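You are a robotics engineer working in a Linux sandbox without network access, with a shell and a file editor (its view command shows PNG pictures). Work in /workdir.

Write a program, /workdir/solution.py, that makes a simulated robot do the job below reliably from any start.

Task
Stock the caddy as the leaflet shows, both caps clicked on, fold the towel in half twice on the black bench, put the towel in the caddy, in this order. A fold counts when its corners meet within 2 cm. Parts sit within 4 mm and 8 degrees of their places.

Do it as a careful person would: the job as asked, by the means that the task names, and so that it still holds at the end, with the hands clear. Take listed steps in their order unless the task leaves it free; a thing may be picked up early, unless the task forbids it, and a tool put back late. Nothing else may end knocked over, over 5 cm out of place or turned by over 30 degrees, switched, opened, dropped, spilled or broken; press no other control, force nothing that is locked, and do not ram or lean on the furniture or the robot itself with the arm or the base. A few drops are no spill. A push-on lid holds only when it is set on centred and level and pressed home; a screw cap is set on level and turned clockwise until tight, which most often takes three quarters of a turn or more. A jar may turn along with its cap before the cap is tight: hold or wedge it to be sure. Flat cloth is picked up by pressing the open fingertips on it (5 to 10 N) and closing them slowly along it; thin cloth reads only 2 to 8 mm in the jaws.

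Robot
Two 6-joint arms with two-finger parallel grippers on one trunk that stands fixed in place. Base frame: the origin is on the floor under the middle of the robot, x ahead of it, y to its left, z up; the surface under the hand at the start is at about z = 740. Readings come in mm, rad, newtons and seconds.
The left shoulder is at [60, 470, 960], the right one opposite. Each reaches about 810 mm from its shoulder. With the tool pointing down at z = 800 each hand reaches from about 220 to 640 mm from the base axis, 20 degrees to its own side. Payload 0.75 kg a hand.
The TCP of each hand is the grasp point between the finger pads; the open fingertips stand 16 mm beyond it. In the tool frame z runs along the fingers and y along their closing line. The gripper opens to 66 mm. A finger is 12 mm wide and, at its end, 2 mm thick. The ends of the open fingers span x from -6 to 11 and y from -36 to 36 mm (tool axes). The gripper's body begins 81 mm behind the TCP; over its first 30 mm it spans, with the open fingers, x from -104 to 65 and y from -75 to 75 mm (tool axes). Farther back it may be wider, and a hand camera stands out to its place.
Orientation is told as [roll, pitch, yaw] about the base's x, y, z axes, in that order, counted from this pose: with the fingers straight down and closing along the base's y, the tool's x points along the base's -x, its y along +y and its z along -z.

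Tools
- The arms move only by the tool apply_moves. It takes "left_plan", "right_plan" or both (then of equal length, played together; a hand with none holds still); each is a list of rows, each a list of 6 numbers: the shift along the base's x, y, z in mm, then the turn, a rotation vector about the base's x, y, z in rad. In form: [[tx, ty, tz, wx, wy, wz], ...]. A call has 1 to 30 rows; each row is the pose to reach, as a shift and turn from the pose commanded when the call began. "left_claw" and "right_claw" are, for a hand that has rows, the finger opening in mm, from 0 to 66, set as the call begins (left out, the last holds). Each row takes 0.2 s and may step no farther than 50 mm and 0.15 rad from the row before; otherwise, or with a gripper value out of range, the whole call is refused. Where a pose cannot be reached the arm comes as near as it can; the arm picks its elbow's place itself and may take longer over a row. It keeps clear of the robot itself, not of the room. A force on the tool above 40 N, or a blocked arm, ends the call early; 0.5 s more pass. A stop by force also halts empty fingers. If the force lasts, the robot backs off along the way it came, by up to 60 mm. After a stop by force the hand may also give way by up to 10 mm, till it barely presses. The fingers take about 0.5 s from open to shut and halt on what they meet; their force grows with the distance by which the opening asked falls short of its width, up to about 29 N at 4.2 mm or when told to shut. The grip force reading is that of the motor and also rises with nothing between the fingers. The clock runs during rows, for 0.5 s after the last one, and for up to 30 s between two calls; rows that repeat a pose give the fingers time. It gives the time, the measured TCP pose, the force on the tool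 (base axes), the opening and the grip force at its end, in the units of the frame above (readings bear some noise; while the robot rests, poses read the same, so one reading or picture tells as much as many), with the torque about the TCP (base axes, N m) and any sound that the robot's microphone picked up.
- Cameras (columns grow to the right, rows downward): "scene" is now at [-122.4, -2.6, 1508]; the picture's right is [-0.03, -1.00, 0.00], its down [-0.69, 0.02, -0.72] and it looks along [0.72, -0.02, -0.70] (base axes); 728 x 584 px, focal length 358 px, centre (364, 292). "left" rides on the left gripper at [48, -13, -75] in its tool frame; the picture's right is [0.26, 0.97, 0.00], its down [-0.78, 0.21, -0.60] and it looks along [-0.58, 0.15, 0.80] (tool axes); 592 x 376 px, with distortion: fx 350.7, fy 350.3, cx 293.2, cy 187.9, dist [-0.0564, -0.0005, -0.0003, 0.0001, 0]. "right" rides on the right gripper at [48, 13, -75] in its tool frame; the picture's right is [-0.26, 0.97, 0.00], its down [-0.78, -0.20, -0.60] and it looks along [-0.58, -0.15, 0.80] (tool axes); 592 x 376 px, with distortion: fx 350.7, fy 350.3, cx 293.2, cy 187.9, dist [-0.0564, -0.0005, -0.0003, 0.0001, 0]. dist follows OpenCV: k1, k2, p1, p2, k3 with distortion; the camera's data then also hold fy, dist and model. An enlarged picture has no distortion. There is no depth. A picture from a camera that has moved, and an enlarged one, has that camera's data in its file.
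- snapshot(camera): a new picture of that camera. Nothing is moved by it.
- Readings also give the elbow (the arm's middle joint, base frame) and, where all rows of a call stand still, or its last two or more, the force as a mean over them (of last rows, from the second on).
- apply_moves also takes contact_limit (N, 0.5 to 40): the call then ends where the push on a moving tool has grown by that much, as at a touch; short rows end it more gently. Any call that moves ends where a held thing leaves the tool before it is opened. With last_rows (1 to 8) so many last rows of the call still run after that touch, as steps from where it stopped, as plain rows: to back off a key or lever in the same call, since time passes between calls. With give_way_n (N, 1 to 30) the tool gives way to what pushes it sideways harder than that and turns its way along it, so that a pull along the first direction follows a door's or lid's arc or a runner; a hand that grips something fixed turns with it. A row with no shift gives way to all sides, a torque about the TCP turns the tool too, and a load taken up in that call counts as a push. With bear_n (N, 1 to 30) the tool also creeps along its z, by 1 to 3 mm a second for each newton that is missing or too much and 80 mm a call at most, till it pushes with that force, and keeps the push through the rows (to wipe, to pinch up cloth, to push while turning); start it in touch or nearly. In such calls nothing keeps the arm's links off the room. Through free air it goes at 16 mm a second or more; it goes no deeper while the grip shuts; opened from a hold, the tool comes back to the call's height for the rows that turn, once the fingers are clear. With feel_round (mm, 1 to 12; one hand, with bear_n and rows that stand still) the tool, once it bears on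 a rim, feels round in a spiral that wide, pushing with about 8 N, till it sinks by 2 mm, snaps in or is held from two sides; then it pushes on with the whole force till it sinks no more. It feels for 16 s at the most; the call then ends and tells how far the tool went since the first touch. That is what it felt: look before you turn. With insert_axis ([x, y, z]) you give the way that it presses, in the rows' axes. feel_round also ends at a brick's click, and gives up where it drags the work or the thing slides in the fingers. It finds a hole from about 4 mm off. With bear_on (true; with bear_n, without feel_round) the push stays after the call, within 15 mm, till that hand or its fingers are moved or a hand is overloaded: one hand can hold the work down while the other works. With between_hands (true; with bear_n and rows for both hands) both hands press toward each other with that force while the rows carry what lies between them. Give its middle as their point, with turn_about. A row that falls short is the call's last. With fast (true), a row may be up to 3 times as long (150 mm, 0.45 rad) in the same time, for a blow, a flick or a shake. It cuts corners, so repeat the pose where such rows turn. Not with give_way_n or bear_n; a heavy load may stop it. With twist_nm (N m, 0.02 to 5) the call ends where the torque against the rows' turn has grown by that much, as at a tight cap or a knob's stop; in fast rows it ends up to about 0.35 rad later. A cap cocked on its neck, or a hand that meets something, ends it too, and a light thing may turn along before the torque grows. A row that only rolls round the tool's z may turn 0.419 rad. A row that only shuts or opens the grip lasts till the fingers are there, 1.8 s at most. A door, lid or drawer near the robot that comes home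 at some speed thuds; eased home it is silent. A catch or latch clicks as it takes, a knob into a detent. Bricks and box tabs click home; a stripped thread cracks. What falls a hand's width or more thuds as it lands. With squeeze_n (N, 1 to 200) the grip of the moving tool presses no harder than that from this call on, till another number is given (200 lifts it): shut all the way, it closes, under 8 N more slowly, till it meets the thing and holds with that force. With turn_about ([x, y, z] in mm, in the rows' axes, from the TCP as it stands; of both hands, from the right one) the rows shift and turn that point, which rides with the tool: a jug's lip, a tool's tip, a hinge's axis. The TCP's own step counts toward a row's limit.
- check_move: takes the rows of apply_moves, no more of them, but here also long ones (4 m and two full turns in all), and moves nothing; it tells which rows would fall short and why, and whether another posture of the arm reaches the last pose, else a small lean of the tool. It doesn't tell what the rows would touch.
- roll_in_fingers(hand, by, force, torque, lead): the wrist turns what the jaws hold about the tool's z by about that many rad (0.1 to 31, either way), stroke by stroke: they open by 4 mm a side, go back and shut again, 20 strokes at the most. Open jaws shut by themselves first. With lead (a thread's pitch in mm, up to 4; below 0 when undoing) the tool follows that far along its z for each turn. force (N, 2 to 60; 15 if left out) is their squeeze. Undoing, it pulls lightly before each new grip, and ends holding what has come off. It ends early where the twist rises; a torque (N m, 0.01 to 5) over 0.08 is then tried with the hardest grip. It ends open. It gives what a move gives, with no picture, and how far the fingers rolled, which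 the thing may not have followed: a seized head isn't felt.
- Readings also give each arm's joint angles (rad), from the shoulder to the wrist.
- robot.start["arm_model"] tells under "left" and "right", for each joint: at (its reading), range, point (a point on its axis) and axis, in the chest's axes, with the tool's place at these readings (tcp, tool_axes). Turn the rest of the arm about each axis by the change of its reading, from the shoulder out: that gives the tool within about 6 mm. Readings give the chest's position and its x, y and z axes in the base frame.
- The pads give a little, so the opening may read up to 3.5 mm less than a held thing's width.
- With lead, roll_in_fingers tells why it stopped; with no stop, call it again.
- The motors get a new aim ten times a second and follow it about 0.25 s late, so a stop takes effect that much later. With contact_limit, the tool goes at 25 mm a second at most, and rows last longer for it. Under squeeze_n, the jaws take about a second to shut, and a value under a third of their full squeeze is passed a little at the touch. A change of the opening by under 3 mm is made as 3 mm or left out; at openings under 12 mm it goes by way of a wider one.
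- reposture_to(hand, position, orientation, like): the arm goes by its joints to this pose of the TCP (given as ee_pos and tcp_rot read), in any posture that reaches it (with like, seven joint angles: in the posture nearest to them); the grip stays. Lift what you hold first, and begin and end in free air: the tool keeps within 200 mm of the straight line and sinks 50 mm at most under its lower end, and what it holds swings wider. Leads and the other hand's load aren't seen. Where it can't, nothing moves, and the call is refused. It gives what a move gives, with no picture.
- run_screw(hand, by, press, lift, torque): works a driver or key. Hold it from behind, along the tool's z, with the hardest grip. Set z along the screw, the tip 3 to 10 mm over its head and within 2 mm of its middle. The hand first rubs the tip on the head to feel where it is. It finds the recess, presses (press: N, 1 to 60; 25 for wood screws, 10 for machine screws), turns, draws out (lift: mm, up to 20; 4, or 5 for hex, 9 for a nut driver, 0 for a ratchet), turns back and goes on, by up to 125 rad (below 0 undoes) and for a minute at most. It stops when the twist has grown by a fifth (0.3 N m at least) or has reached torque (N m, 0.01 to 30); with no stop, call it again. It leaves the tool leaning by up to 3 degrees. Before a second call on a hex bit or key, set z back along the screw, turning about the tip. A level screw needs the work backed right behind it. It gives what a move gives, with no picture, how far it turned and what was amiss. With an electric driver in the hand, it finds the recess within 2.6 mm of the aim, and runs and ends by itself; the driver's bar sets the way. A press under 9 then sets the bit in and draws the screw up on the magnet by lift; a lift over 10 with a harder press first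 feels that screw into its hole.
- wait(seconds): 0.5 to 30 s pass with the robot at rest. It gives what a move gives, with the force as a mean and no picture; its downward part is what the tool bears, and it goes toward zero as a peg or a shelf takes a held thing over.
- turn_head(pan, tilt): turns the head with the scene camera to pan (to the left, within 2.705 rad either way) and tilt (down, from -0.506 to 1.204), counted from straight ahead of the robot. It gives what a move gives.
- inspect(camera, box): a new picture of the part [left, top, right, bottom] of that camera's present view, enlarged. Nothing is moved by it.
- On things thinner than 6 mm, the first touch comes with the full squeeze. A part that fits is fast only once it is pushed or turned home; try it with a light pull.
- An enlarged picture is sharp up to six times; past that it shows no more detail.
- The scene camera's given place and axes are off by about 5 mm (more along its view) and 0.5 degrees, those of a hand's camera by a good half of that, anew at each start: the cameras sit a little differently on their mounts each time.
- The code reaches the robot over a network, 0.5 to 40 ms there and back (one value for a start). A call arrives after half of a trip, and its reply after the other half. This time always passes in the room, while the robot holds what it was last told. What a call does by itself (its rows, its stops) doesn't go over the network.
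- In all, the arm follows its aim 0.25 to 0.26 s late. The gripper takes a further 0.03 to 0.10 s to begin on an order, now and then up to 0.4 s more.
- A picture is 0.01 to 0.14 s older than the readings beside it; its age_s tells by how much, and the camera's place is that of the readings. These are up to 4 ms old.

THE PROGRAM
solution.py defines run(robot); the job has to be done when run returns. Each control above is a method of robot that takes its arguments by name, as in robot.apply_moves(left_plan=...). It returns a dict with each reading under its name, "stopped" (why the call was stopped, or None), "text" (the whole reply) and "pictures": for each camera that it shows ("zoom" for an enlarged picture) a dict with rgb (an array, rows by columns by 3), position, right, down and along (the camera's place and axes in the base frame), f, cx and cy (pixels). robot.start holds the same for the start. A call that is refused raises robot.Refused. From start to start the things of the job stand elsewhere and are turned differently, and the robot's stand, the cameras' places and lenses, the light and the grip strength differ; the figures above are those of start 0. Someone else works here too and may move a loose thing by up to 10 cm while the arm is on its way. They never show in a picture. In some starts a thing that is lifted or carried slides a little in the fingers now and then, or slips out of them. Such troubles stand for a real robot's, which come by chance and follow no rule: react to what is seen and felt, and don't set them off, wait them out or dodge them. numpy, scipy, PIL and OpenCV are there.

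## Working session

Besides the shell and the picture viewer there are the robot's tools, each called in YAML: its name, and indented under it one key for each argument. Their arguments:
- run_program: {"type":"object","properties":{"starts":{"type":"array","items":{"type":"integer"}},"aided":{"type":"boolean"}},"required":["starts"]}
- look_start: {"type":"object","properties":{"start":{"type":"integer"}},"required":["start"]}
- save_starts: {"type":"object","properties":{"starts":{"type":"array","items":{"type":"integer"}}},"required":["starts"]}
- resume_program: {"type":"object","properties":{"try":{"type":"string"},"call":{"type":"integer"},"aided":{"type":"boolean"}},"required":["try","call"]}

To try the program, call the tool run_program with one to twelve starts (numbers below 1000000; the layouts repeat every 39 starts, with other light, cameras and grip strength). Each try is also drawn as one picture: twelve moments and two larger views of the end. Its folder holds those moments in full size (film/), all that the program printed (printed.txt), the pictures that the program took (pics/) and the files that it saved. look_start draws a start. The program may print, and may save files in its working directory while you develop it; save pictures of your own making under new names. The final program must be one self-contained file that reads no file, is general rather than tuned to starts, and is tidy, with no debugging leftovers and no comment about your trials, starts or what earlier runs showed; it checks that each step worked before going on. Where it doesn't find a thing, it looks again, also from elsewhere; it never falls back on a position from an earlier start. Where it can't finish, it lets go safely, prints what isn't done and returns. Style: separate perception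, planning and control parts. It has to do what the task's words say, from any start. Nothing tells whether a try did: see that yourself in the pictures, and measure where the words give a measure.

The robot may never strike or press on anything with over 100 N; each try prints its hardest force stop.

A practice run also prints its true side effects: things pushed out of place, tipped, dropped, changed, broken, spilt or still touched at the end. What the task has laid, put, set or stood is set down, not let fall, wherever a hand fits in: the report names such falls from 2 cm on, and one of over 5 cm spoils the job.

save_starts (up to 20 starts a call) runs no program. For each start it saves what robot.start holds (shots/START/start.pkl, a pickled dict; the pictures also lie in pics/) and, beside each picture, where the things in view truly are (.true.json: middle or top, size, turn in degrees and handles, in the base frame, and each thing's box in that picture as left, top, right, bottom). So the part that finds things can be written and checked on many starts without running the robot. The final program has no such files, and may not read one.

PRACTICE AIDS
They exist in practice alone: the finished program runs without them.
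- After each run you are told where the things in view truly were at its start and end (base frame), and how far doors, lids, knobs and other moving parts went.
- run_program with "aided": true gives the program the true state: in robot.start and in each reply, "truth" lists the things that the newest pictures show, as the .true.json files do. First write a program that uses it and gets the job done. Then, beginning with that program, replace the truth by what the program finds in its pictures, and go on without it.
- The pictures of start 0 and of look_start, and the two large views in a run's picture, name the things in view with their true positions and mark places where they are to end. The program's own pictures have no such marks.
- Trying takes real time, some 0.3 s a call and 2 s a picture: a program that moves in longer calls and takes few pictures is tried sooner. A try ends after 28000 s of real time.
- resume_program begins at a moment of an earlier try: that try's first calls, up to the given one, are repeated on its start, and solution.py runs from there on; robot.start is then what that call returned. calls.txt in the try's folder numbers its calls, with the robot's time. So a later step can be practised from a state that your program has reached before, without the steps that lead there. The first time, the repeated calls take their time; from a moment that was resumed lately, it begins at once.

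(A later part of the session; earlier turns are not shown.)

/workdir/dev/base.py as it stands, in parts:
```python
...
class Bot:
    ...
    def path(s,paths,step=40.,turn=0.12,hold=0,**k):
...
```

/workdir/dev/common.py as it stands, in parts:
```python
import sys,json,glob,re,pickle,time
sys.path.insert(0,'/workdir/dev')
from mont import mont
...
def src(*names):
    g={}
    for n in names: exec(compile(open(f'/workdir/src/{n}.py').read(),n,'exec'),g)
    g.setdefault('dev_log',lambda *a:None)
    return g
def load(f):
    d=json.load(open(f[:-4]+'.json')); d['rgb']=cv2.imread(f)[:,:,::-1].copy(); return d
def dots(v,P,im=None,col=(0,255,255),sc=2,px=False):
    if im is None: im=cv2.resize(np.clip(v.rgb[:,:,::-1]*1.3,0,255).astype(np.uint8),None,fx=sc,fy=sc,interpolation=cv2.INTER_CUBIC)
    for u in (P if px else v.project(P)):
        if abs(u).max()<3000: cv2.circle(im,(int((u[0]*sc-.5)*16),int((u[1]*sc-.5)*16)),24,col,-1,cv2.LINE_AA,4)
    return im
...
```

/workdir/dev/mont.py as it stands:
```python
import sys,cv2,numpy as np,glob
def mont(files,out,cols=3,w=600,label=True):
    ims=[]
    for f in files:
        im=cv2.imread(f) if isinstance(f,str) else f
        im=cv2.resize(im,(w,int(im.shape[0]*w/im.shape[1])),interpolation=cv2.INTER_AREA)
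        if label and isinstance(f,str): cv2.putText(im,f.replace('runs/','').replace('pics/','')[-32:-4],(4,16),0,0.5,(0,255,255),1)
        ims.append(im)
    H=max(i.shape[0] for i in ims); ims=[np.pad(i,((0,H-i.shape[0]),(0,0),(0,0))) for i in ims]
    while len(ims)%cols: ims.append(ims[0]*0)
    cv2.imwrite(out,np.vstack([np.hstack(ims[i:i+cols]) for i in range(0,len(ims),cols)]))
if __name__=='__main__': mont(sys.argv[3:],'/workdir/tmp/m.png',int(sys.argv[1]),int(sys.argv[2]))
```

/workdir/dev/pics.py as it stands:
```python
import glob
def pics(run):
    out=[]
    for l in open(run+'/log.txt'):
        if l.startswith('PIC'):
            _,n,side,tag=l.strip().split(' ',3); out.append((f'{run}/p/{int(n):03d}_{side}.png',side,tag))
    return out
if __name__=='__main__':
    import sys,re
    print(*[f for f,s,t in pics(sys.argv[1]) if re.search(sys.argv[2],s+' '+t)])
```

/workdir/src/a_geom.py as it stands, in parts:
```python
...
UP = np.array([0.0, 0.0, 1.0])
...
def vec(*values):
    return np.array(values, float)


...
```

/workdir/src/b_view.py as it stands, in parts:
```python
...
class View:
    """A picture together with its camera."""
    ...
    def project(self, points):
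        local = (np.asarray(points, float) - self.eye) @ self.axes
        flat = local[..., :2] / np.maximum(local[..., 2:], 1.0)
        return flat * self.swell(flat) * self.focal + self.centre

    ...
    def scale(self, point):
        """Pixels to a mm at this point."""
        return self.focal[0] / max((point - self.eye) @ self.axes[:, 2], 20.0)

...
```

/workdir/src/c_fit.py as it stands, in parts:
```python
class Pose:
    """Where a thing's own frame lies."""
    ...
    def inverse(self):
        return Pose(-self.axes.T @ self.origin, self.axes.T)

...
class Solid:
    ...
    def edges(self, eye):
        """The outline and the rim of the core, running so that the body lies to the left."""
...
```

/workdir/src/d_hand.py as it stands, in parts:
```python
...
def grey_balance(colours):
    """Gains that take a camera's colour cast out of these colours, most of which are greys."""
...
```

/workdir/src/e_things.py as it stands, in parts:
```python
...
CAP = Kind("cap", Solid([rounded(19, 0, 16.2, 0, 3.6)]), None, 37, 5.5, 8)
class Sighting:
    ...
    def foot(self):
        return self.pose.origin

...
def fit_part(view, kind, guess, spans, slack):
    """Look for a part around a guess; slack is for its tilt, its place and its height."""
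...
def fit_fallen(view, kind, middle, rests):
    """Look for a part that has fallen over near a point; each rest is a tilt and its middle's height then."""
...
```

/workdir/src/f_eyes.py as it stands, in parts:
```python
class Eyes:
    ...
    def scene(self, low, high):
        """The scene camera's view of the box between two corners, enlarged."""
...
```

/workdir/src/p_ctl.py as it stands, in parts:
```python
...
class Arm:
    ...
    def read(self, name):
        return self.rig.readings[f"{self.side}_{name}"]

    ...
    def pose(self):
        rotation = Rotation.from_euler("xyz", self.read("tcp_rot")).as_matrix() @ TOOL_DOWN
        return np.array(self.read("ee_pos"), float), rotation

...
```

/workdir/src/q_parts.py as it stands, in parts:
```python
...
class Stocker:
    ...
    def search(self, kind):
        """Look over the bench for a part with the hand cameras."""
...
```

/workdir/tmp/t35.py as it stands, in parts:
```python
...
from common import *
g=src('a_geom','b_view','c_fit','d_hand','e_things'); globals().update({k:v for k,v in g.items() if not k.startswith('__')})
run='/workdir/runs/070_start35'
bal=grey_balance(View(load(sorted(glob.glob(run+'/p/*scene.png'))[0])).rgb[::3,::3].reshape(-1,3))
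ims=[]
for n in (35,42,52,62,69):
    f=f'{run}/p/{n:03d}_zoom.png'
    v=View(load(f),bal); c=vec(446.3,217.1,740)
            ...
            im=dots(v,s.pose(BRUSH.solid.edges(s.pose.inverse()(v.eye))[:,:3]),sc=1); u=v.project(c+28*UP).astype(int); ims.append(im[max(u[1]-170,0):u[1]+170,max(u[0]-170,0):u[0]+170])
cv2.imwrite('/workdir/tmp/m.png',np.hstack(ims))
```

```bash
cd /workdir && for s in 2002:345 2003:329 2011:267; do r=runs/075_start${s%:*}; n=$(grep -n "RES FAIL ${s#*:}" $r/log.txt | cut -d: -f1); echo == $s; sed -n "$((n-14)),$((n+1))p" $r/log.txt | cut -c1-230; grep "balance\|mount" $r/log.txt; done
```

```text
== 2002:345
seated cap [-0.78, -0.84, 1.15] 1.68 0.86 0.88
scene caddy [471.5, -379.1, 740.1] yaw 0.6 tilt 2.0 q 0.68 1.0 678 true [461.0, -377.0, 744.0] -89.0
survey cap [462.1, 365.7, 740.0] 0.85
scene cap [461.9, 365.3, 740.0] d [-0.28, -0.45, 0.01] q 0.69 0.93 64 tilt 0.4 ERR [8.86, 10.28, 0.0] 0
fallen cap [451.2, 358.4, 759.1] axis [-0.83, -0.56, 0.05] q 1.0 0.92 64 true [453.0, 355.0, 748.0] 0
grasp left cap [457.8, 363.0, 758.7] yaw 0.63 lean -0.72 shift 0.0
 # 342 353.4 apply L [372.0, 296.1, 836.0] F [1.7, -0.5, 3.6] op 53.5 {'left_claw': 53} 
sight cap [461.3, 339.7, 746.9] d [12.8, -9.32, -13.67] q 0.56 0.49 55 tilt 87.4 ERR [8.27, -15.27, 6.88] 0
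sight cap [461.4, 339.8, 747.3] d [10.24, 3.9, -13.26] q 0.62 0.48 56 tilt 90.0 ERR [8.4, -15.16, 7.28] 0
 # 344 355.6 apply L [409.3, 302.6, 799.0] F [-4.2, 3.3, 3.4] op 53.5  
settled 0 [2.42]
sight cap [459.5, 342.4, 748.7] d [-1.85, 2.59, 0.31] q 0.52 0.26 64 tilt 87.4 ERR [6.54, -12.55, 8.69] 0
sight cap [477.2, 362.7, 734.5] d [16.4, 14.35, -13.93] q 0.42 0.44 64 tilt 86.8 ERR [24.2, 7.7, -5.5] 0
sight cap [903.0, 529.8, 746.6] d [-9.88, 0.96, -1.65] q 0.54 0.25 35 tilt 86.9 ERR [450.0, 174.8, 6.6] 0
RES FAIL 345 the cap is not where it was
PICF 346
mount left [0.4, 2.42, 1.73]
balance left 405 [1.12, 1.01, 0.9]
mount right [-2.51, -3.5, 5.14]
balance right 366 [1.05, 1.0, 0.95]
== 2003:329
true miss [-0.4, 0.6, 0.5] 0
 # 321 329.7 apply R [340.2, -480.0, 1030.4] F [7.4, 1.1, 1.5] op 52.4  
scene caddy [399.1, -373.7, 739.8] yaw -0.3 tilt 0.4 q 0.71 0.95 680 true [410.0, -375.0, 744.0] -90.0
survey cap [414.0, 384.6, 740.0] 0.73 cap [635.1, -364.3, 740.0] 0.26
seated cap [2.29, -0.61, -2.83] 1.07 1.0 0.94
scene caddy [399.1, -373.6, 739.7] yaw -0.3 tilt 0.4 q 0.76 1.0 678 true [410.0, -375.0, 744.0] -90.0
survey cap [413.9, 384.7, 740.0] 0.75
scene cap [414.0, 384.3, 740.0] d [0.03, -0.46, -0.01] q 0.47 0.88 64 tilt 0.4 ERR [-8.03, -12.75, -0.02] 0
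fallen cap [404.0, 376.9, 758.9] axis [-0.73, -0.68, 0.0] q 0.69 0.88 64 true [422.0, 397.0, 748.0] 0
grasp left cap [410.0, 382.4, 758.9] yaw 0.73 lean -0.72 shift 0.0
 # 328 337.4 apply L [347.1, 324.6, 839.0] F [0.5, -0.7, 3.2] op 53.4 {'left_claw': 53} 
sight cap [420.2, 394.5, 745.8] d [1.87, -1.72, -15.69] q 0.51 0.62 45 tilt 90.4 ERR [-1.85, -2.53, 5.82] 0
sight cap [412.2, 387.0, 750.4] d [25.5, 22.5, -11.1] q 0.55 0.54 42 tilt 90.0 ERR [-9.84, -9.97, 10.39] 0
sight cap [1544.8, 1425.6, 772.5] d [-15.46, -5.31, 10.89] q 0.55 0.87 64 tilt 89.4 ERR [1122.8, 1028.6, 32.5] 0
RES FAIL 329 the cap is not where it was
PICF 330
mount left [0.06, -0.02, 3.93]
balance left 439 [1.02, 1.01, 0.97]
mount right [-4.38, -3.12, 4.79]
balance right 352 [1.0, 1.01, 0.99]
== 2011:267
 # 258 278.3 apply R [572.9, -499.1, 858.0] F [0.6, 0.1, -5.0] op 46.7  
true miss [-0.4, 0.6, 0.0] 0
 # 259 281.1 apply R [339.2, -479.5, 1030.9] F [6.3, -0.6, 2.0] op 46.7  
scene caddy [410.3, -424.8, 740.0] yaw -0.7 tilt 0.2 q 0.82 0.93 656 true [410.0, -425.0, 744.0] -90.0
survey cap [513.0, 222.2, 740.0] 0.83 cap [366.9, 367.4, 740.0] 0.8 bag roll [573.3, -502.5, 770.0] 0.58
seated bag [-1.57, 0.96, 1.17] 0.91 0.72 0.9
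scene caddy [410.3, -425.0, 740.0] yaw -0.7 tilt 0.3 q 0.83 1.0 676 true [410.0, -425.0, 744.0] -90.0
survey cap [512.9, 222.1, 740.0] 0.83 cap [366.9, 367.6, 740.0] 0.8
scene cap [512.4, 221.7, 740.0] d [-0.54, -0.39, 0.01] q 0.61 0.94 64 tilt 0.4 ERR [8.39, 7.75, -0.0] 0
fallen cap [500.7, 217.6, 759.1] axis [-0.94, -0.33, 0.07] q 0.98 0.91 64 true [504.0, 214.0, 748.0] 0
grasp left cap [508.3, 220.3, 758.6] yaw 0.31 lean -0.72 shift 0.0
 # 266 288.4 apply L [416.6, 181.1, 836.8] F [1.5, -1.4, 2.8] op 53.2 {'left_claw': 53} 
sight cap [525.3, 208.5, 756.2] d [24.3, -4.7, -1.9] q 0.55 0.53 64 tilt 86.1 ERR [21.3, -5.5, 16.2] 0
sight cap [495.2, 198.6, 762.9] d [-5.25, -1.46, 4.97] q 0.67 0.23 64 tilt 86.1 ERR [-8.8, -15.4, 22.9] 0
RES FAIL 267 the cap is not where it was
PICF 268
mount left [0.21, -1.85, 3.49]
balance left 394 [0.92, 1.02, 1.08]
mount right [1.81, 1.27, -0.43]
balance right 369 [0.92, 1.01, 1.08]
```

```bash
cd /workdir && cat > tmp/tc.py <<'P'
import sys; sys.path.insert(0,'/workdir/dev')
from common import *
g=src('a_geom','b_view','c_fit','d_hand','e_things'); globals().update({k:v for k,v in g.items() if not k.startswith('__')})
rows=[]
for st,n,c in ((2002,341,vec(462.1,365.7,740)),(2003,327,vec(413.9,384.7,740)),(2011,265,vec(512.9,222.1,740))):
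    run=f'/workdir/runs/075_start{st}'
    bal=grey_balance(View(load(sorted(glob.glob(run+'/p/*scene.png'))[0])).rgb[::3,::3].reshape(-1,3))
    v=View(load(f'{run}/p/{n:03d}_zoom.png'),bal); ims=[]
    a=fit_part(v,CAP,Pose(c),(10,10,0),(0.01,8,0.1))
    b=fit_part(v,CAP,Pose(c),(10,10,0),(0.15,8,10))
    l=fit_fallen(v,CAP,c+8*UP,[(np.pi/2,759)])
    print(st,[(round(s.share,2),round(s.contrast,2),round(np.degrees(s.pose.tilt)),s.foot.round()) for s in (a,b,l)],v.scale(c))
    for s in (a,b,l):
        im=dots(v,s.pose(CAP.solid.edges(s.pose.inverse()(v.eye))[:,:3]),sc=2); u=(2*v.project(c+8*UP)).astype(int); ims.append(im[u[1]-150:u[1]+150,u[0]-170:u[0]+170])
    rows.append(np.hstack(ims))
cv2.imwrite('/workdir/tmp/m.png',np.vstack(rows))
P
python3 tmp/tc.py; cat src/c_fit.py | sed -n 40,194p
```

```text
2002 [(0.67, 0.93, 0, array([462., 365., 740.])), (1.0, 0.91, 1, array([454., 360., 750.])), (1.0, 0.92, 87, array([458., 363., 759.]))] 3.0891608030722493
2003 [(0.47, 0.88, 0, array([414., 384., 740.])), (1.0, 0.89, 1, array([415., 385., 738.])), (0.66, 0.88, 90, array([410., 382., 759.]))] 3.0686905280567514
2011 [(0.61, 0.94, 0, array([512., 222., 740.])), (1.0, 0.91, 0, array([503., 218., 752.])), (0.98, 0.91, 86, array([508., 220., 759.]))] 3.384360130073362
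    return np.hstack([centre + radius * outward, np.sign(last - first) * np.cross(UP, outward)])


def edge_pixels(view, edges, pose):
    """Where edge points fall in the picture, and the unit normals to their right."""
    pixels = view.project(pose(edges[:, :3]))
    ahead = view.project(pose(edges[:, :3] + 0.05 * edges[:, 3:])) - pixels
    ahead /= np.linalg.norm(ahead, axis=1, keepdims=True) + 1e-12
    return pixels, np.stack([-ahead[:, 1], ahead[:, 0]], 1)


def in_plain_sight(view, pixels):
    return view.shows(pixels) & (view.sample(view.hidden, pixels[:, None])[:, 0] < 0.01)


def find_edges(view, pixels, normals, width, likeness=None):
    """The best edge within so many pixels along each normal, and whether there is one.

    With a likeness map, edges count more where it falls off along the normal.
    """
    steps = np.arange(-width - 1, width + 1.01, 0.5)
    line = pixels[:, None] + steps[:, None] * normals[:, None]
    aside = np.arange(-2, 3)[:, None] * (normals[:, ::-1] * [1, -1])[:, None, None]
    tones = view.sample(view.tones, line[:, :, None] + aside).mean(2)
    slope = np.linalg.norm(tones[:, 2:] - tones[:, :-2], axis=2)
    steps, line = steps[2:-2], line[:, 2:-2]
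    before, here, after = slope[:, :-2], slope[:, 1:-1], slope[:, 2:]
    merit = (here >= before) & (here > after) & (here > 0.08)
    merit = merit * np.minimum(here, 0.6) * np.exp(-(steps / width) ** 2)
    if likeness is not None:
        step = 3 * normals[:, None]
        merit *= 0.25 + np.clip(view.sample(likeness, line - step) - view.sample(likeness, line + step), -0.2, 1)
    best = (np.arange(len(pixels)), merit.argmax(1))
    bend = np.minimum(before[best] - 2 * here[best] + after[best], -1e-9)
    found = line[best] + np.clip(0.25 * (before[best] - after[best]) / bend, -0.5, 0.5)[:, None] * normals
    return found, (merit[best] > 0) & in_plain_sight(view, found)


def fit_pose(view, model, guess, pivot, widths, slack, likeness=None):
    """Lay a model's edges on the picture's; gives the pose and how many edge points agree.

    model(eye) gives the edges as seen from there. slack is how far the guess may be off:
    three turns about the pivot, then three shifts.
    """
    pose, change = guess, np.zeros(6)
    centre = guess(pivot)

    def changed(by):
        return guess.turned(turn(by[:3]), centre).shifted(by[3:])

    agreeing = seen = 0
    for width in widths:
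        edges = model(pose.inverse()(view.eye))
        pixels, normals = edge_pixels(view, edges, pose)
        sighted = in_plain_sight(view, pixels)
        seen = int(sighted.sum())
        if seen < 8:
            return guess, 0, seen
        found, good = find_edges(view, pixels[sighted], normals[sighted], width, likeness)
        points, found, normals = edges[sighted, :3][good], found[good], normals[sighted][good]

        def misses(by):
            return ((view.project(changed(by)(points)) - found) * normals).sum(1)

        for _ in range(3):
            miss = misses(change)
            slopes = np.stack([(misses(change + 1e-4 * row) - miss) / 1e-4 for row in np.eye(6)], 1)
            weights = 1 / ((0.3 * width) ** 2 + miss ** 2) / 4
            prior = 1 / np.square(slack)
            change = change - np.linalg.solve(slopes.T @ (slopes * weights[:, None]) + np.diag(prior),
                                              slopes.T @ (weights * miss) + prior * change)
        pose = changed(change)
        agreeing = int((np.abs(misses(change)) < 1.2).sum())
    return pose, agreeing, seen


def grid(*spans, step):
    """All shifts within these half spans along x, y and z."""
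    ticks = [step * np.arange(-int(span / step), int(span / step) + 1) for span in spans]
    return np.stack(np.meshgrid(*ticks), -1).reshape(-1, 3)


def contrasts(view, edges, pose, shifts, likeness, depth):
    """For each shift of the pose, how much the likeness falls off across the edges, 1 at best."""
    normals = edge_pixels(view, edges, pose)[1] * max(2.0, depth * view.scale(pose(edges[:, :3].mean(0))))
    pixels = view.project(pose(edges[:, :3]) + shifts[:, None])
    sighted = view.shows(pixels) & (view.sample(view.hidden, pixels) < 0.01)
    fall = view.sample(likeness, pixels - normals) - view.sample(likeness, pixels + normals)
    if fall.ndim == 3:
        fall = np.linalg.norm(fall, axis=2)
    return (np.clip(fall, -1, 1) * sighted).sum(1) / np.maximum(sighted.sum(1), 0.5 * len(edges))


def search_pose(view, edges, guess, spans, step, likeness):
    """The shift of a guess at which the edges enclose the likeness best, and that contrast."""
    shifts = grid(*spans, step=step)
    scores = contrasts(view, edges, guess, shifts, likeness, 0.8 * step)
    return guess.shifted(shifts[scores.argmax()]), float(scores.max())


class Solid:
    """A round thing, as convex pieces that each have a profile of (radius, height)."""

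    def __init__(self, pieces, core=0.0):
        self.core = core
        self.radius = max(radius for piece in pieces for radius, _ in piece)
        self.height = max(height for piece in pieces for _, height in piece)
        self.middle = vec(0, 0, self.height / 2)
        self.clouds = [np.vstack([edge_ring(vec(0, 0, height), radius, 60)[:, :3] for radius, height in piece])
                       for piece in pieces]

    def flatten(self, points, eye):
        """Points as seen from the eye, on a plane through the middle."""
        sight = unit(self.middle - eye)
        right = unit(np.cross(sight, vec(0.013, 0.007, 1)))
        local = (points - eye) @ np.array([right, np.cross(sight, right), sight]).T
        return np.float32(local[:, :2] / np.maximum(local[:, 2:], 1) * norm(self.middle - eye))

    def hulls(self, eye):
        """Each piece's outline as a closed run of points."""
        return [cloud[cv2.convexHull(self.flatten(cloud, eye), returnPoints=False, clockwise=True)[:, 0]]
                for cloud in self.clouds]

    def covers(self, points, eye, hulls):
        """Which points lie within the given outlines, as seen from the eye."""
        flat, within = self.flatten(points, eye), np.zeros(len(points), bool)
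        for hull in hulls:
            corners = self.flatten(hull, eye)
            sides, offsets = np.roll(corners, -1, 0) - corners, flat[:, None] - corners
            within |= (sides[:, 0] * offsets[..., 1] - sides[:, 1] * offsets[..., 0] < 0).all(1)
        return within

    def edges(self, eye):
        """The outline and the rim of the core, running so that the body lies to the left."""
        hulls, runs = self.hulls(eye), []
        for i, hull in enumerate(hulls):
            hull = np.vstack([hull, hull[:1]])
            marks = np.r_[0, np.cumsum(np.linalg.norm(np.diff(self.flatten(hull, eye), axis=0), axis=1))]
            stations = np.linspace(0, marks[-1], 64, endpoint=False)
            behind, here, ahead = (np.stack([np.interp((stations + step) % marks[-1], marks, column)
                                             for column in hull.T], 1) for step in (-1, 0, 1))
            runs.append(np.hstack([here, (ahead - behind) / 2])[~self.covers(here, eye, hulls[:i] + hulls[i + 1:])])
        if self.core and not 0 < eye[2] < self.height:
            above = eye[2] > 0
            runs.append(edge_ring(vec(0, 0, self.height * above), self.core, 32, 0, 2 * np.pi * (-1 if above else 1)))
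        return np.vstack(runs)


def rounded(radius, low, high, below, above):
    """Profile of a cylinder whose lower and upper edges are rounded by these radii."""
    angles = np.linspace(0, np.pi / 2, 5)
    return ([(radius - below * (1 - np.sin(a)), low + below * (1 - np.cos(a))) for a in angles[:5 if below else 1]]
            + [(radius - above * (1 - np.cos(a)), high - above * (1 - np.sin(a))) for a in angles[:5 if above else 1]])
```

View /workdir/tmp/m.png

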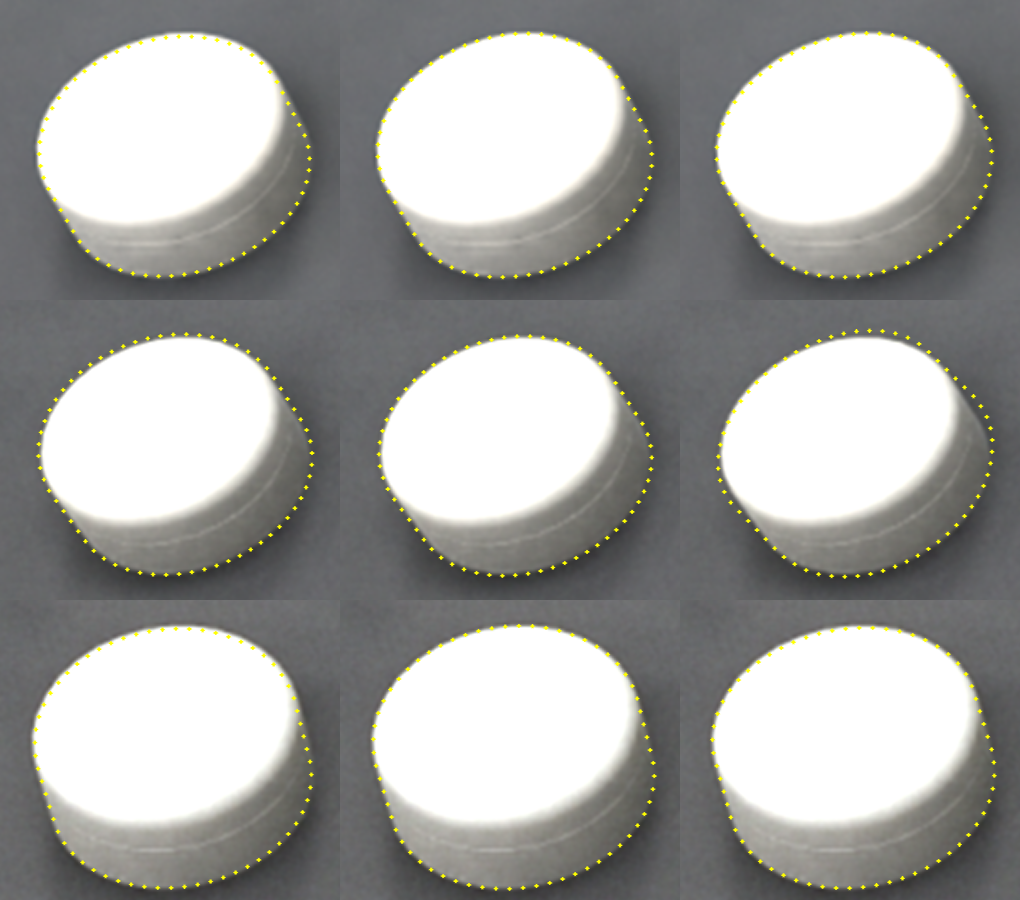

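```bash
cd /workdir && r=runs/075_start2001; n=$(grep -n "RES FAIL 408" $r/log.txt | cut -d: -f1); sed -n "$((n-118)),$((n+34))p" $r/log.txt | grep -v "^settled\|^track" | cut -c1-250 | awk 'NR<=62 || NR>105'; grep "skew\|mount" $r/log.txt
```

```text
held cap [3.9, 0.1, 21.3] d [-0.19, 0.15, 0.11] dax [-0.28, 0.01, 0.05] q 0.96 0.8 45 true [628.0, -450.0, 847.0] 1
above [463.2, -374.5, 742.1] yaw 0.8 tilt 0.2 q 0.73 0.84 147 d [-1.71, 1.03, 0.81] true [463.0, -375.0, 744.0] -90.0
line up miss [2.98, -0.67, 15.96] tilt 0.06
true miss [2.6, -0.4, 15.5] 1
 # 346 353.6 apply R [624.1, -446.4, 867.4] F [16.4, -0.1, -0.9] op 37.0  
 # 347 354.3 apply R [623.5, -447.7, 867.7] F [0.1, -1.3, -5.1] op 37.0  
 # 348 355.0 apply R [624.9, -447.7, 872.3] F [-5.0, 0.2, -2.2] op 37.0  
 # 349 355.7 apply R [625.8, -448.4, 871.4] F [5.7, -0.1, 2.8] op 37.0  
held cap [4.0, 0.3, 21.4] d [0.1, 0.14, 0.08] dax [-0.23, 0.16, 0.05] q 0.93 0.79 46 true [626.0, -450.0, 848.0] 1
above [462.9, -374.5, 742.5] yaw 0.7 tilt 0.4 q 0.73 0.87 147 d [-2.01, 0.91, 0.77] true [463.0, -375.0, 744.0] -90.0
line up miss [1.25, -0.49, 16.7] tilt 0.27
true miss [0.6, -0.4, 16.5] 1
 # 351 356.7 apply R [623.5, -447.9, 866.6] F [14.0, 1.3, -1.1] op 37.0  
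 # 352 357.4 apply R [623.4, -446.0, 868.4] F [-0.9, 0.5, -5.3] op 37.0  
 # 353 358.1 apply R [624.3, -448.6, 869.1] F [-0.3, -0.1, -5.0] op 37.0  
held cap [4.0, 0.0, 21.3] d [-0.04, -0.23, -0.12] dax [-0.07, 0.07, 0.01] q 0.93 0.7 46 true [624.0, -450.0, 846.0] 1
above [462.7, -374.5, 743.2] yaw 0.6 tilt 0.6 q 0.78 0.92 159 d [-2.1, 0.4, 0.89] true [463.0, -375.0, 744.0] -90.0
line up miss [-0.24, -0.25, 14.46] tilt 0.25
true miss [-1.4, -0.4, 14.5] 1
 # 355 359.0 apply R [624.9, -449.1, 863.7] F [4.2, 0.3, 2.7] op 37.0  
 # 356 377.5 apply R [641.4, -447.7, 852.4] F [4.9, 1.8, 14.3] op 36.8 {'bear_n': 16, 'insert_axis': [0.0, 0.0, -1.0], 'feel_round': 5} ['the right tool went since the first touch: [16.5, 1.1, -10.3]']
 # 357 378.6 apply R [631.2, -449.8, 857.6] F [0.0, 1.3, -5.8] op 36.8  
 # 358 379.4 repos R [644.1, -449.4, 872.2] F [-0.7, -0.2, -4.4] op 36.8 {'hand': 'right'} 
 # 360 380.8 apply R [619.7, -450.4, 868.2] F [15.3, -0.6, -2.2] op 36.8  
held cap [-0.17, -2.53, 14.97] d [-4.14, -2.57, -6.33] dax [-0.69, 0.52, 0.15] q 0.42 0.58 50 true [619.0, -452.0, 846.0] 43
held cap [3.1, 1.09, 14.52] d [-0.88, 1.05, -6.78] dax [-17.88, -0.23, 6.57] q 0.49 0.55 41 true [619.0, -452.0, 846.0] 43
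held cap [1.41, 1.26, 19.96] d [-2.56, 1.22, -1.34] dax [17.28, -0.21, -0.59] q 0.42 0.1 45 true [619.0, -452.0, 846.0] 43
held cap [8.85, 0.57, 17.49] d [4.88, 0.53, -3.81] dax [-35.0, -2.9, 21.6] q 1.0 0.66 44 true [619.0, -452.0, 846.0] 43
above [458.1, -370.8, 741.2] yaw -0.9 tilt 0.1 q 0.58 0.92 169 d [-2.22, 1.47, 0.17] true [458.0, -374.0, 744.0] -91.0
line up miss [-2.99, -1.88, 16.87] tilt 42.2
true miss [-0.06, -0.58, 14.5] 43
 # 362 384.4 apply R [610.6, -447.5, 867.9] F [9.4, 1.8, -4.6] op 36.8  ["right hand out of reach, approached as far as the arm can: row 10 (row 10: the arm can't take that pose from this posture; short by 2.0 mm and 0.052 rad)"]
 # 363 385.3 apply R [609.0, -447.5, 866.0] F [7.4, 0.2, -5.8] op 36.8  ["right hand out of reach, approached as far as the arm can: row 2 (row 2: the arm can't take that pose from this posture; short by 10.0 mm and 0.052 rad)"]
 # 364 386.4 apply R [605.1, -446.8, 863.7] F [3.7, -0.5, 1.7] op 36.8  
 # 365 387.2 apply R [605.8, -447.4, 863.6] F [-7.8, 0.1, 0.5] op 36.8  
held cap [8.93, 0.56, 17.72] d [0.08, -0.01, 0.23] dax [-0.11, 0.06, 0.14] q 0.98 0.37 45 true [614.0, -462.0, 844.0] 2
above [446.5, -366.3, 742.0] yaw -0.9 tilt 0.1 q 0.47 0.63 57 d [-13.78, 5.96, 1.0] true [458.0, -374.0, 744.0] -91.0
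above [459.3, -372.9, 741.2] yaw -0.4 tilt 0.0 q 0.6 0.41 53 d [-1.03, 0.62, 0.36] true [458.0, -374.0, 744.0] -91.0
line up miss [-4.41, 1.68, 13.0] tilt 0.48
true miss [-4.89, -10.66, 12.5] 2
 # 367 388.2 apply R [609.2, -446.4, 865.1] F [-6.8, 1.2, 3.3] op 36.8  
 # 368 388.9 apply R [610.6, -448.3, 865.3] F [-7.7, 0.2, 2.5] op 36.8  
held cap [9.53, 0.21, 17.71] d [0.61, -0.36, -0.01] dax [-0.0, -0.07, 0.01] q 0.96 0.42 45 true [619.0, -463.0, 846.0] 2
above [464.4, -364.8, 740.7] yaw -0.4 tilt 0.1 q 0.52 0.7 56 d [4.11, 8.76, -0.11] true [458.0, -374.0, 744.0] -91.0
above [458.4, -372.8, 741.3] yaw -0.4 tilt 0.0 q 0.6 0.55 60 d [-1.89, 0.76, 0.61] true [458.0, -374.0, 744.0] -91.0
line up miss [1.15, 0.31, 14.15] tilt 0.19
true miss [0.13, -11.58, 14.5] 2
 # 370 390.0 apply R [610.9, -450.0, 860.6] F [1.1, -0.7, 2.8] op 36.8  
 # 371 407.5 apply R [614.0, -449.8, 859.1] F [-8.8, -3.7, 10.6] op 36.8 {'bear_n': 16, 'insert_axis': [0.0, 0.0, -1.0], 'feel_round': 5} ['the right tool went since the first touch: [1.1, 0.9, -0.4]']
 # 372 408.6 apply R [609.6, -438.3, 863.2] F [1.0, -0.1, -5.9] op 36.8  
 # 373 409.4 repos R [616.3, -447.5, 872.4] F [-2.2, 1.7, -1.1] op 36.8 {'hand': 'right'} 
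 # 375 410.8 apply R [612.3, -449.1, 868.3] F [1.4, 2.3, -4.2] op 36.8  
 # 376 411.5 apply R [611.5, -448.7, 866.6] F [-7.6, 1.5, 2.9] op 36.8  
 # 377 412.2 apply R [612.0, -448.3, 865.2] F [-3.3, 2.0, 3.7] op 36.8  
 # 378 412.9 apply R [611.6, -449.4, 865.2] F [1.8, -0.6, -1.1] op 36.8  
held cap [9.35, 0.7, 17.82] d [-0.18, 0.49, 0.11] dax [-0.86, -0.26, 1.19] q 0.93 0.35 45 true [620.0, -464.0, 846.0] 3
above [458.7, -367.8, 741.4] yaw -0.4 tilt 0.0 q 0.47 0.73 60 d [-1.73, 5.69, 0.55] true [458.0, -374.0, 744.0] -91.0
above [458.0, -372.8, 741.2] yaw -0.4 tilt 0.0 q 0.49 0.62 61 d [-2.42, 0.78, 0.33] true [458.0, -374.0, 744.0] -91.0
line up miss [0.15, 0.38, 14.67] tilt 1.64
true miss [1.15, -12.56, 14.5] 3
 # 381 414.2 apply R [610.6, -450.3, 859.6] F [2.0, -0.2, 4.0] op 36.8  
 # 382 433.2 apply R [598.3, -477.3, 788.9] F [0.1, 0.4, 0.9] op 36.8 {'bear_n': 16, 'insert_axis': [0.0, 0.0, -1.0], 'feel_round': 5} ['the right tool went since the first touch: [-14.9, -29.5, -70.0]', 'stopped in row 4 (right hand): it sank and be
 # 412 471.6 apply R [429.0, -195.5, 773.8] F [-4.5, -4.4, 4.3] op 37.0  
 # 413 472.4 apply R [429.2, -194.1, 768.9] F [-4.5, -3.1, 5.0] op 37.0  
 # 414 473.1 apply R [429.5, -193.7, 768.6] F [-4.1, -2.7, 5.1] op 37.0  
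 # 415 473.8 apply R [429.2, -194.0, 768.1] F [-1.0, -1.6, -2.1] op 37.0  
drop from cap [[442.0, -204.0, 752.0], 28] over 3.2 []
 # 416 474.7 apply R [429.9, -194.4, 768.5] F [-2.3, -2.3, -1.7] op 52.9 {'right_claw': 53.0} 
let go cap [432.8, -195.5, 762.1] d [-8.8, -7.3, 4.96] q 0.7 0.6 57 tilt 5.8 ERR [-15.2, 6.49, 16.12] 1
 # 418 476.2 apply R [415.7, -203.9, 808.2] F [5.8, 3.3, -6.9] op 52.9  
 # 419 480.4 apply R [340.0, -479.3, 1028.9] F [-6.2, 0.9, -4.3] op 52.9  
scene caddy [470.6, -371.9, 740.6] yaw -0.3 tilt 0.8 q 0.89 1.0 676 true [459.0, -375.0, 744.0] -91.0
survey cap [464.0, -199.7, 740.0] 0.94 cap [569.2, 258.8, 740.0] 0.83
 # 422 484.5 apply R [552.5, -376.0, 889.5] F [-10.1, -1.7, -0.3] op 65.9 {'right_claw': 66.0} 
hand caddy [459.1, -381.0, 744.1] yaw -0.5 tilt 2.4 q 0.84 0.99 353 d [-1.05, -6.78, -0.33] true [459.0, -375.0, 744.0] -91.0
skew [2.32, -0.77, 0.27] caddy [461.0, -375.5, 742.7]
 # 424 489.9 apply R [340.2, -480.6, 1029.7] F [7.4, 1.6, 2.1] op 65.9  
seated cap [1.49, 1.64, -1.13] 0.87 0.45 0.22
scene cap [463.8, -199.8, 740.0] d [-0.11, -0.1, 0.01] q 0.91 1.0 64 tilt 0.4 ERR [15.84, 2.25, -6.0] 1
RES FAIL 426 there is no clear way to grip it
PICF 427
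scene caddy [470.6, -371.8, 740.6] yaw -0.3 tilt 0.7 q 0.89 1.0 676 true [459.0, -375.0, 744.0] -91.0
survey cap [463.9, -199.6, 740.0] 0.95 cap [569.2, 258.8, 740.0] 0.84
seated cap [0.45, 0.74, -0.2] 0.54 0.39 0.19
scene cap [463.8, -199.8, 740.0] d [-0.09, -0.24, 0.01] q 0.94 1.0 64 tilt 0.4 ERR [15.82, 2.19, -6.0] 1
RES FAIL 431 there is no clear way to grip it
PICF 432
scene caddy [470.5, -371.8, 740.7] yaw -0.3 tilt 0.7 q 0.89 1.0 676 true [459.0, -375.0, 744.0] -91.0
survey cap [463.9, -199.6, 740.0] 0.95 cap [569.2, 258.9, 740.0] 0.85
seated cap [1.84, 2.18, -1.54] 0.65 0.36 0.26
scene cap [463.8, -199.8, 740.0] d [-0.09, -0.25, 0.01] q 0.94 1.0 64 tilt 0.4 ERR [15.82, 2.2, -6.0] 1
RES FAIL 436 there is no clear way to grip it
mount left [-0.38, 2.85, 3.6]
mount right [-0.6, -0.55, 2.99]
skew [3.04, -0.36, 0.65] caddy [462.4, -374.4, 740.8]
skew [2.32, -0.77, 0.27] caddy [461.0, -375.5, 742.7]
```

```bash
cd /workdir && cat src/m_plan.py
```

```text
STAND_FRONT, STAND_TOP = 190.0, 835.0
FULL_STRETCH = 0.968


def fingertip(rotation):
    """From the TCP to the lowest point between the fingertips."""
    return rotation @ vec(2.5 + 5.5 * np.clip(-6 * rotation[2, 0], -1, 1), 0, 16)


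def hand_points(opening):
    """Points on the fingers, the gripper's body and the cameras, in the tool frame."""
    points = []
    for z in (16, 11, 5, -3, -13, -25, -40, -55, -70):
        back, front = np.interp(z, [-70, -55, 16], [-20, -30, -3]), np.interp(z, [-70, -55, -20, 16], [20, 27, 16, 8])
        for y in (opening / 2, opening / 2 + np.interp(z, [-42, 16], [25, 2])):
            points += [(x, side * y, z) for x in (back, (back + front) / 2, front) for side in (-1, 1)]
    points += [(x, y, -81) for x in (-40, -5, 30) for y in range(-75, 76, 25)]
    points += [(x, y, z) for x, z in ((52, -72), (62, -76), (66, -86), (52, -100), (38, -86)) for y in (-25, 0, 25)]
    points += [(x, y, -88) for x in (-104, -75) for y in (-21, 21)]
    return np.array(points, float)


def part_points(kind, foot):
    return foot + edge_ring(np.zeros(3), kind.solid.radius, 12)[:, :3]


class Obstacles:
    """What stands on the bench, as upright posts."""

    def __init__(self):
        self.posts = np.zeros((0, 4))

    def add(self, tops, radius):
        tops = np.reshape(tops, (-1, 3))
        self.posts = np.vstack([self.posts, np.c_[tops, np.full(len(tops), radius)]])

    def add_part(self, kind, foot):
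        for cloud in kind.solid.clouds:
            self.add(foot + cloud[:, 2].max() * UP, np.linalg.norm(cloud[:, :2], axis=1).max())

    def add_caddy(self, pose):
        self.add(pose(RIM_EDGES[::4, :3]), 6.0)
        self.add(pose([WELL, THICK_PEG, THIN_PEG]), 38.0)
        self.add(pose([at_height(THICK_PEG, 88), at_height(THIN_PEG, 110)]), 20.0)

    def add_towel(self, towel, near):
        spots = at_height(near, towel.top) + grid(64, 64, 0, step=4.0)
        self.add([spot for spot in spots if 2 < towel.depth(spot) < 36], 3.0)

    def shift(self, by):
        self.posts[:, :3] += by
        return self

    def clearance(self, points):
        """The least distance of these points from the posts and the robot's stand."""
        middle = points.mean(0)[:2]
        span = np.linalg.norm(points[:, :2] - middle, axis=1).max()
        posts = self.posts[np.linalg.norm(self.posts[:, :2] - middle, axis=1) < span + 70]
        points = points[points[:, 2] < STAND_TOP + 40]
        aside = np.linalg.norm(points[:, None, :2] - posts[:, :2], axis=2) - posts[:, 3]
        gaps = np.r_[np.c_[aside.ravel(), (points[:, None, 2] - posts[:, 2]).ravel()],
                     points[:, ::2] - [STAND_FRONT, STAND_TOP]]
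        return float(np.min(np.linalg.norm(np.maximum(gaps, 0), axis=1) + np.minimum(gaps.max(1), 0), initial=30.0))


class Grasp:
    """How the hand stands to a part that rests with the given axes. Yaw and lean are counted as if
    the part stood upright; shift moves the grip off its middle."""

    def __init__(self, kind, yaw, lean, shift=0.0, rest=np.eye(3)):
        self.kind, self.yaw, self.lean, self.shift, self.cost = kind, yaw, lean, shift, 0.0
        tall, upright = kind.solid.height > 30, tool_axes(yaw, lean)
        pad = upright @ vec(2, 0, 4 if tall else 9)
        self.rotation = rest @ upright
        self.offset = rest @ at_height(shift * along(yaw) - pad, kind.tips - fingertip(upright)[2])
        self.opening = min(66.0, kind.width + (22 if tall else 16))
        self.floor = min(0.0, *((cloud @ rest[2]).min() for cloud in kind.solid.clouds))
        self.near = 44.0 if rest[2, 2] < 0.9 else max(20.0, kind.solid.height + 8 - kind.tips)
        self.hover = max(self.near + 15, 76 - kind.tips)

    def tcp(self, foot, rise=0.0):
        """The TCP at a part with this foot, drawn back along the fingers till it is higher by rise."""
        return foot + self.offset + rise * self.rotation[:, 2] / self.rotation[2, 2]

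    def clearance(self, foot, obstacles):
        points = hand_points(self.opening)
        hand = points @ self.rotation.T
        heights = hand[:, 2] + self.offset[2] - self.floor
        if heights.min() < 3:
            return 0.0
        swept = np.vstack([hand + self.tcp(foot, rise) for rise in (0, 15, 30, 50)])
        return min(heights[points[:, 2] < -60].min() - 6, obstacles.clearance(swept))

    def stretch(self, chain, foot):
        return max(chain.stretch(self.tcp(foot, rise), self.rotation) for rise in (0, self.hover))


def rank_grasps(chain, kind, pose, obstacles, options):
    """Of options, each a cost, a yaw, a lean and a shift: the grasps that are in reach and clear, the best first."""
    grasps, best = [], np.inf
    for cost, *shape in sorted(options):
        if cost >= best + 0.4 or cost == np.inf:
            break
        grasp = Grasp(kind, *shape, pose.axes)
        stretch = grasp.stretch(chain, pose.origin)
        clearance = grasp.clearance(pose.origin, obstacles) if stretch < FULL_STRETCH else 0.0
        if clearance > 2:
            grasp.cost = cost + 0.006 * max(0.0, 14 - clearance) ** 2 + 8 * max(0.0, stretch - 0.95)
            grasps.append(grasp)
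            best = min(best, grasp.cost)
    return sorted(grasps, key=lambda grasp: grasp.cost)


def plan_grasps(chain, kind, foot, obstacles, onward, shifts=(0.0,)):
    """Grasps of a standing part; onward(lean) is a lean's cost for what follows."""
    options = [(abs(lean) + onward(lean) + 0.2 * abs(swing) + 0.03 * abs(shift), chain.outward(foot) + swing, lean, shift)
               for lean in np.arange(-10, 28) * 0.04 for swing in np.radians(np.arange(-105, 106, 7.5)) for shift in shifts]
    return rank_grasps(chain, kind, Pose(foot), obstacles, options)


def plan_side_grasps(chain, kind, pose, obstacles, leans):
    """Grasps of a fallen part, with one of these leans for when it stands again."""
    options = []
    for lean in leans:
        for yaw in np.radians(np.arange(0, 360, 6)):
            _, closing, fingers = (pose.axes @ tool_axes(yaw, lean)).T
            tilt, swing = np.arccos(-fingers[2]), wrap(heading(closing) - np.pi / 2 - chain.outward(pose.origin))
            if tilt < 1.1 and abs(swing) < 2.2:
                cost = tilt ** 2 + lean ** 2 + 1.5 * abs(closing[2]) + 0.2 * abs(swing)
                options += [(cost + 0.02 * shift, yaw, lean, -np.sign(lean) * shift) for shift in (0, 4, 8)]
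    return rank_grasps(chain, kind, pose, obstacles, options)


def plan_standing(arm, kind, spots, obstacles):
    """For each lean at which the arm can stand a part on one of these spots: that spot, and the tool's axes."""
    places = {}
    for lean in np.arange(-16, 19) * 0.06:
        for spot in spots:
            options = [(abs(swing), arm.chain.outward(spot) + swing, lean, 0.0) for swing in np.arange(-4, 5) * 0.45]
            grasps = [grasp for grasp in rank_grasps(arm.chain, kind, Pose(spot), obstacles, options) if grasp.cost < 2]
            if grasps:
                places[lean] = spot, grasps[0].rotation
                break
    return places


class Relay:
    """The spots on the towel where one hand can leave a part for the other."""

    def __init__(self, giver, taker, towel, obstacles):
        spots = [spot for spot in towel.middle + grid(200, 200, 0, step=12.0) if towel.depth(spot) > 50]
        self.spots = [spot for spot in spots if spot[0] > STAND_FRONT + 90
                      and obstacles.clearance(spot + edge_ring(20 * UP, 45, 10)[:, :3]) > 18]
        if not self.spots:
            raise Failure("there is no room on the towel to pass a part on")
        self.leans = np.array([[arm.chain.least_lean(arm.offset(spot) + 10 * UP) for spot in self.spots]
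                               for arm in (giver, taker)]).clip(-1, 2)

    def costs(self, lean):
        giving, taking = self.leans
        return 10 * np.maximum(giving - lean, 0) + 1.3 * np.maximum(taking, 0) + 0.05 * np.maximum(giving - lean, taking)

    def cost(self, lean):
        return float(self.costs(lean).min())

    def spot(self, lean):
        return self.spots[int(np.argmin(self.costs(lean)))]

    def handy(self):
        """A few spots, ever nearer to the giver."""
        return [self.spot(lean) for lean in (1.0, 0.2, 0.0, -0.3)]


def plan_carry(kind, start, goal, obstacles):
    """The lowest level at which a part's foot gets from one place to another, even if it slides in the jaws.

    start and goal each give the part's foot and the tool's Pose.
    """
    (foot, tool), (end, end_tool) = start, goal
    hand = tool(hand_points(kind.width)) - foot
    swing = turn_of(end_tool.axes @ tool.axes.T)
    part = part_points(kind, (6 - kind.slide) * UP)
    for level in np.arange(max(foot[2], end[2]) + 18, BENCH + 140, 6.0):
        shares = np.linspace(0, 1, 2 + int(norm(end - foot) / 15))
        feet = [at_height(foot + share * (end - foot), level) for share in shares]
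        if all(obstacles.clearance(np.vstack([part, hand @ turn(share * swing).T]) + at) > 10
               for at, share in zip(feet, shares)):
            return level
    return BENCH + 140
```

```bash
cd /workdir && r=runs/075_start2001; grep -n "" $r/log.txt | sed -n '/# 33[5-9] \|# 34[0-5] /p' | head -3 | cut -c1-60; n=$(grep -n " # 346 " $r/log.txt | cut -d: -f1); sed -n "$((n-24)),$((n-4))p" $r/log.txt | cut -c1-200; echo; echo ALL feel_round calls; grep -h "feel_round" runs/07[05]_*/log.txt runs/06[5-9]_*/log.txt | grep "bear_n': 16" | sed "s/.*op //; s/{.*}//" | awk '{print}' | sed 's/the right tool went since the first touch//' | cut -c1-120 | sort | uniq -c | sort -rn | head -5; python3 - <<'P'
import glob,re,ast,numpy as np
rows=[]
for f in sorted(glob.glob('/workdir/runs/0[67]*/log.txt')):
    L=open(f).read().split('\n')
    for i,l in enumerate(L):
        if l.startswith('line up miss') and any('held cap' in x for x in L[i-4:i]):
            nxt=[x for x in L[i+1:i+5] if x.startswith(' #')]
            if len(nxt)>=2 and ('bear_n' in nxt[1] or 'snap' in nxt[0]):
                tm=[x for x in L[i+1:i+2] if x.startswith('true miss')]
                m=ast.literal_eval(re.search(r'(\[.*?\])',l)[1]); t=ast.literal_eval(re.search(r'(\[.*?\])',tm[0])[1]) if tm else [np.nan]*3
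                w=re.search(r'touch: (\[.*?\])',nxt[1]); 
                dt=float(nxt[1].split()[2])-float(nxt[0].split()[2])
                thin=float(re.search(r'R \[.*?, (.*?),',nxt[0])[1])
                rows.append((f.split('/')[-2],m,t,ast.literal_eval(w[1]) if w else None,round(dt,1),'snap' in nxt[1] or 'snap' in nxt[0]))
print(len(rows), sum(r[5] for r in rows))
for r in rows:
    if not r[5] or r[4]>9: print(*r)
T=np.array([r[2] for r in rows if r[5]]); print(np.nanmean(T,0),np.nanstd(T,0))
print(np.percentile([r[4] for r in rows],[10,50,75,90]))
P
```

```text
480: # 336 343.6 apply R [434.3, -51.3, 766.8] F [0.4, 1.7, 
482: # 337 347.4 apply R [544.6, -448.7, 810.2] F [-8.5, 0.5
485: # 340 349.6 apply R [625.3, -448.8, 877.2] F [-13.9, -1
sight cap [434.3, -53.1, 745.7] d [3.65, -1.83, 0.6] q 1.0 1.0 64 tilt 1.0 ERR [3.26, -0.12, 0.74] 1
 # 331 340.1 apply R [431.1, -52.6, 787.6] F [-7.7, -7.5, 2.7] op 52.9  
settled 0 [1.64]
sight cap [432.0, -52.0, 745.4] d [-1.42, -0.05, -0.34] q 1.0 1.0 64 tilt 1.0 ERR [0.98, 0.95, 0.38] 1
 # 333 341.4 apply R [433.2, -51.9, 766.5] F [-8.7, -7.8, 3.3] op 52.9  
settled 0 [1.99]
 # 334 342.1 apply R [432.8, -52.3, 766.4] F [-6.9, -7.4, -0.1] op 52.9  
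sight cap [430.9, -51.5, 744.9] d [-0.83, 0.03, -0.52] q 1.0 1.0 64 tilt 1.3 ERR [-0.14, 1.5, -0.12] 1
miss [-1.69, 1.47, 1.05]
 # 336 343.6 apply R [434.3, -51.3, 766.8] F [0.4, 1.7, -0.1] op 37.0 {'right_claw': 0.0, 'squeeze_n': 200} 
carry at 48.8
 # 337 347.4 apply R [544.6, -448.7, 810.2] F [-8.5, 0.5, 1.7] op 37.0  
held cap [4.1, -0.0, 21.2] d [-1.74, -0.02, 0.02] dax [-0.62, 0.96, 0.12] q 1.0 1.0 47 true [545.0, -451.0, 787.0] 1
track [475.2, -372.7, 740.3] yaw 0.5 tilt 0.8 q 0.84 0.93 677 true [463.0, -375.0, 744.0] -90.0
 # 340 349.6 apply R [625.3, -448.8, 877.2] F [-13.9, -1.4, -0.6] op 37.0  
 # 341 350.5 apply R [625.8, -449.1, 866.8] F [-3.3, -0.8, 1.2] op 37.0  
 # 342 351.2 apply R [625.7, -448.4, 867.2] F [-9.8, -1.2, -1.4] op 37.0  
 # 343 352.0 apply R [626.5, -448.3, 870.8] F [-6.6, -0.4, -3.6] op 37.0  
 # 344 352.7 apply R [627.7, -448.2, 870.7] F [13.9, -0.1, -0.7] op 37.0  
settled 3 [2.39]
held cap [3.9, 0.1, 21.3] d [-0.19, 0.15, 0.11] dax [-0.28, 0.01, 0.05] q 0.96 0.8 45 true [628.0, -450.0, 847.0] 1

ALL feel_round calls
      1 37.1  [': [-0.3, 0.3, -1.0]', 'heard: snap', 'stopped in row 4 (right hand): it sank and bears again, or is held from tw
      1 37.1  [': [-0.2, 0.1, -1.3]', 'heard: snap', 'stopped in row 4 (right hand): it sank and bears again, or is held from tw
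      1 37.0  [': [-4.5, -1.9, -11.9]', 'stopped in row 4 (right hand): it sank and bears again, or is held from two sides; the 
      1 37.0  [': [-0.4, -0.6, -8.9]', 'heard: snap', 'stopped in row 4 (right hand): it sank and bears again, or is held from t
      1 37.0  [': [-0.3, -0.2, -0.9]', 'heard: snap', 'stopped in row 4 (right hand): it sank and bears again, or is held from t
79 64
062_start30 [0.03, 1.24, 17.66] [0.6, -0.4, 16.5] [0.2, 0.7, -10.1] 9.0 False
062_start30 [-0.23, -0.63, 15.55] [-0.4, 1.0, 16.0] [4.1, -2.3, -6.6] 6.2 False
062_start33 [-0.97, 0.74, 15.22] [-1.4, -0.4, 14.5] [-0.1, 2.3, -9.1] 13.5 False
062_start36 [-0.67, 0.31, 16.07] [-0.4, -1.4, 14.5] [3.4, 1.4, -5.0] 17.1 False
062_start36 [-0.6, 0.06, 12.94] [-0.27, -2.17, 15.0] [-6.5, 0.0, -9.9] 12.1 True
062_start533 [-0.0, 0.74, 14.44] [0.6, 0.6, 14.5] [-0.5, 2.7, -7.4] 7.8 False
062_start563 [0.34, 0.47, 15.44] [-0.4, -1.4, 14.5] [1.1, 0.6, -5.9] 5.3 False
062_start66 [-0.12, -1.21, 12.99] [-1.4, -3.4, 12.5] [5.6, 3.1, -9.8] 9.1 True
068_start1001 [0.26, -1.01, 16.1] [-0.4, -0.4, 16.5] [-0.2, 0.5, -6.6] 3.8 False
068_start1004 [0.76, 0.98, 14.73] [1.6, 0.6, 14.5] [-3.3, 1.9, -10.2] 10.7 True
070_start1002 [1.11, -0.41, 14.21] [0.6, -1.0, 13.0] [0.8, -0.5, -6.4] 6.7 False
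075_start2001 [-0.24, -0.25, 14.46] [-1.4, -0.4, 14.5] [16.5, 1.1, -10.3] 18.5 False
075_start2001 [1.15, 0.31, 14.15] [0.13, -11.58, 14.5] [1.1, 0.9, -0.4] 17.5 False
075_start2001 [0.15, 0.38, 14.67] [1.15, -12.56, 14.5] [-14.9, -29.5, -70.0] 19.0 False
075_start2001 [5.13, 2.53, 18.1] [-10.82, -14.77, 10.5] [-4.5, -1.9, -11.9] 14.6 False
075_start2002 [-0.52, -1.04, 13.11] [-2.4, -0.4, 13.5] [0.6, 0.4, -6.2] 3.4 False
075_start2006 [-0.25, -0.39, 14.29] [-2.4, -0.4, 14.5] [4.6, 1.3, -5.1] 6.3 False
075_start2007 [-0.47, 0.69, 15.77] [-0.4, 1.0, 15.0] [8.8, 2.0, -6.0] 17.9 False
[-0.39453125 -0.24671875 14.5625    ] [0.98578162 1.07436326 1.09508847]
[ 2.2   3.2   6.25 10.98]
```

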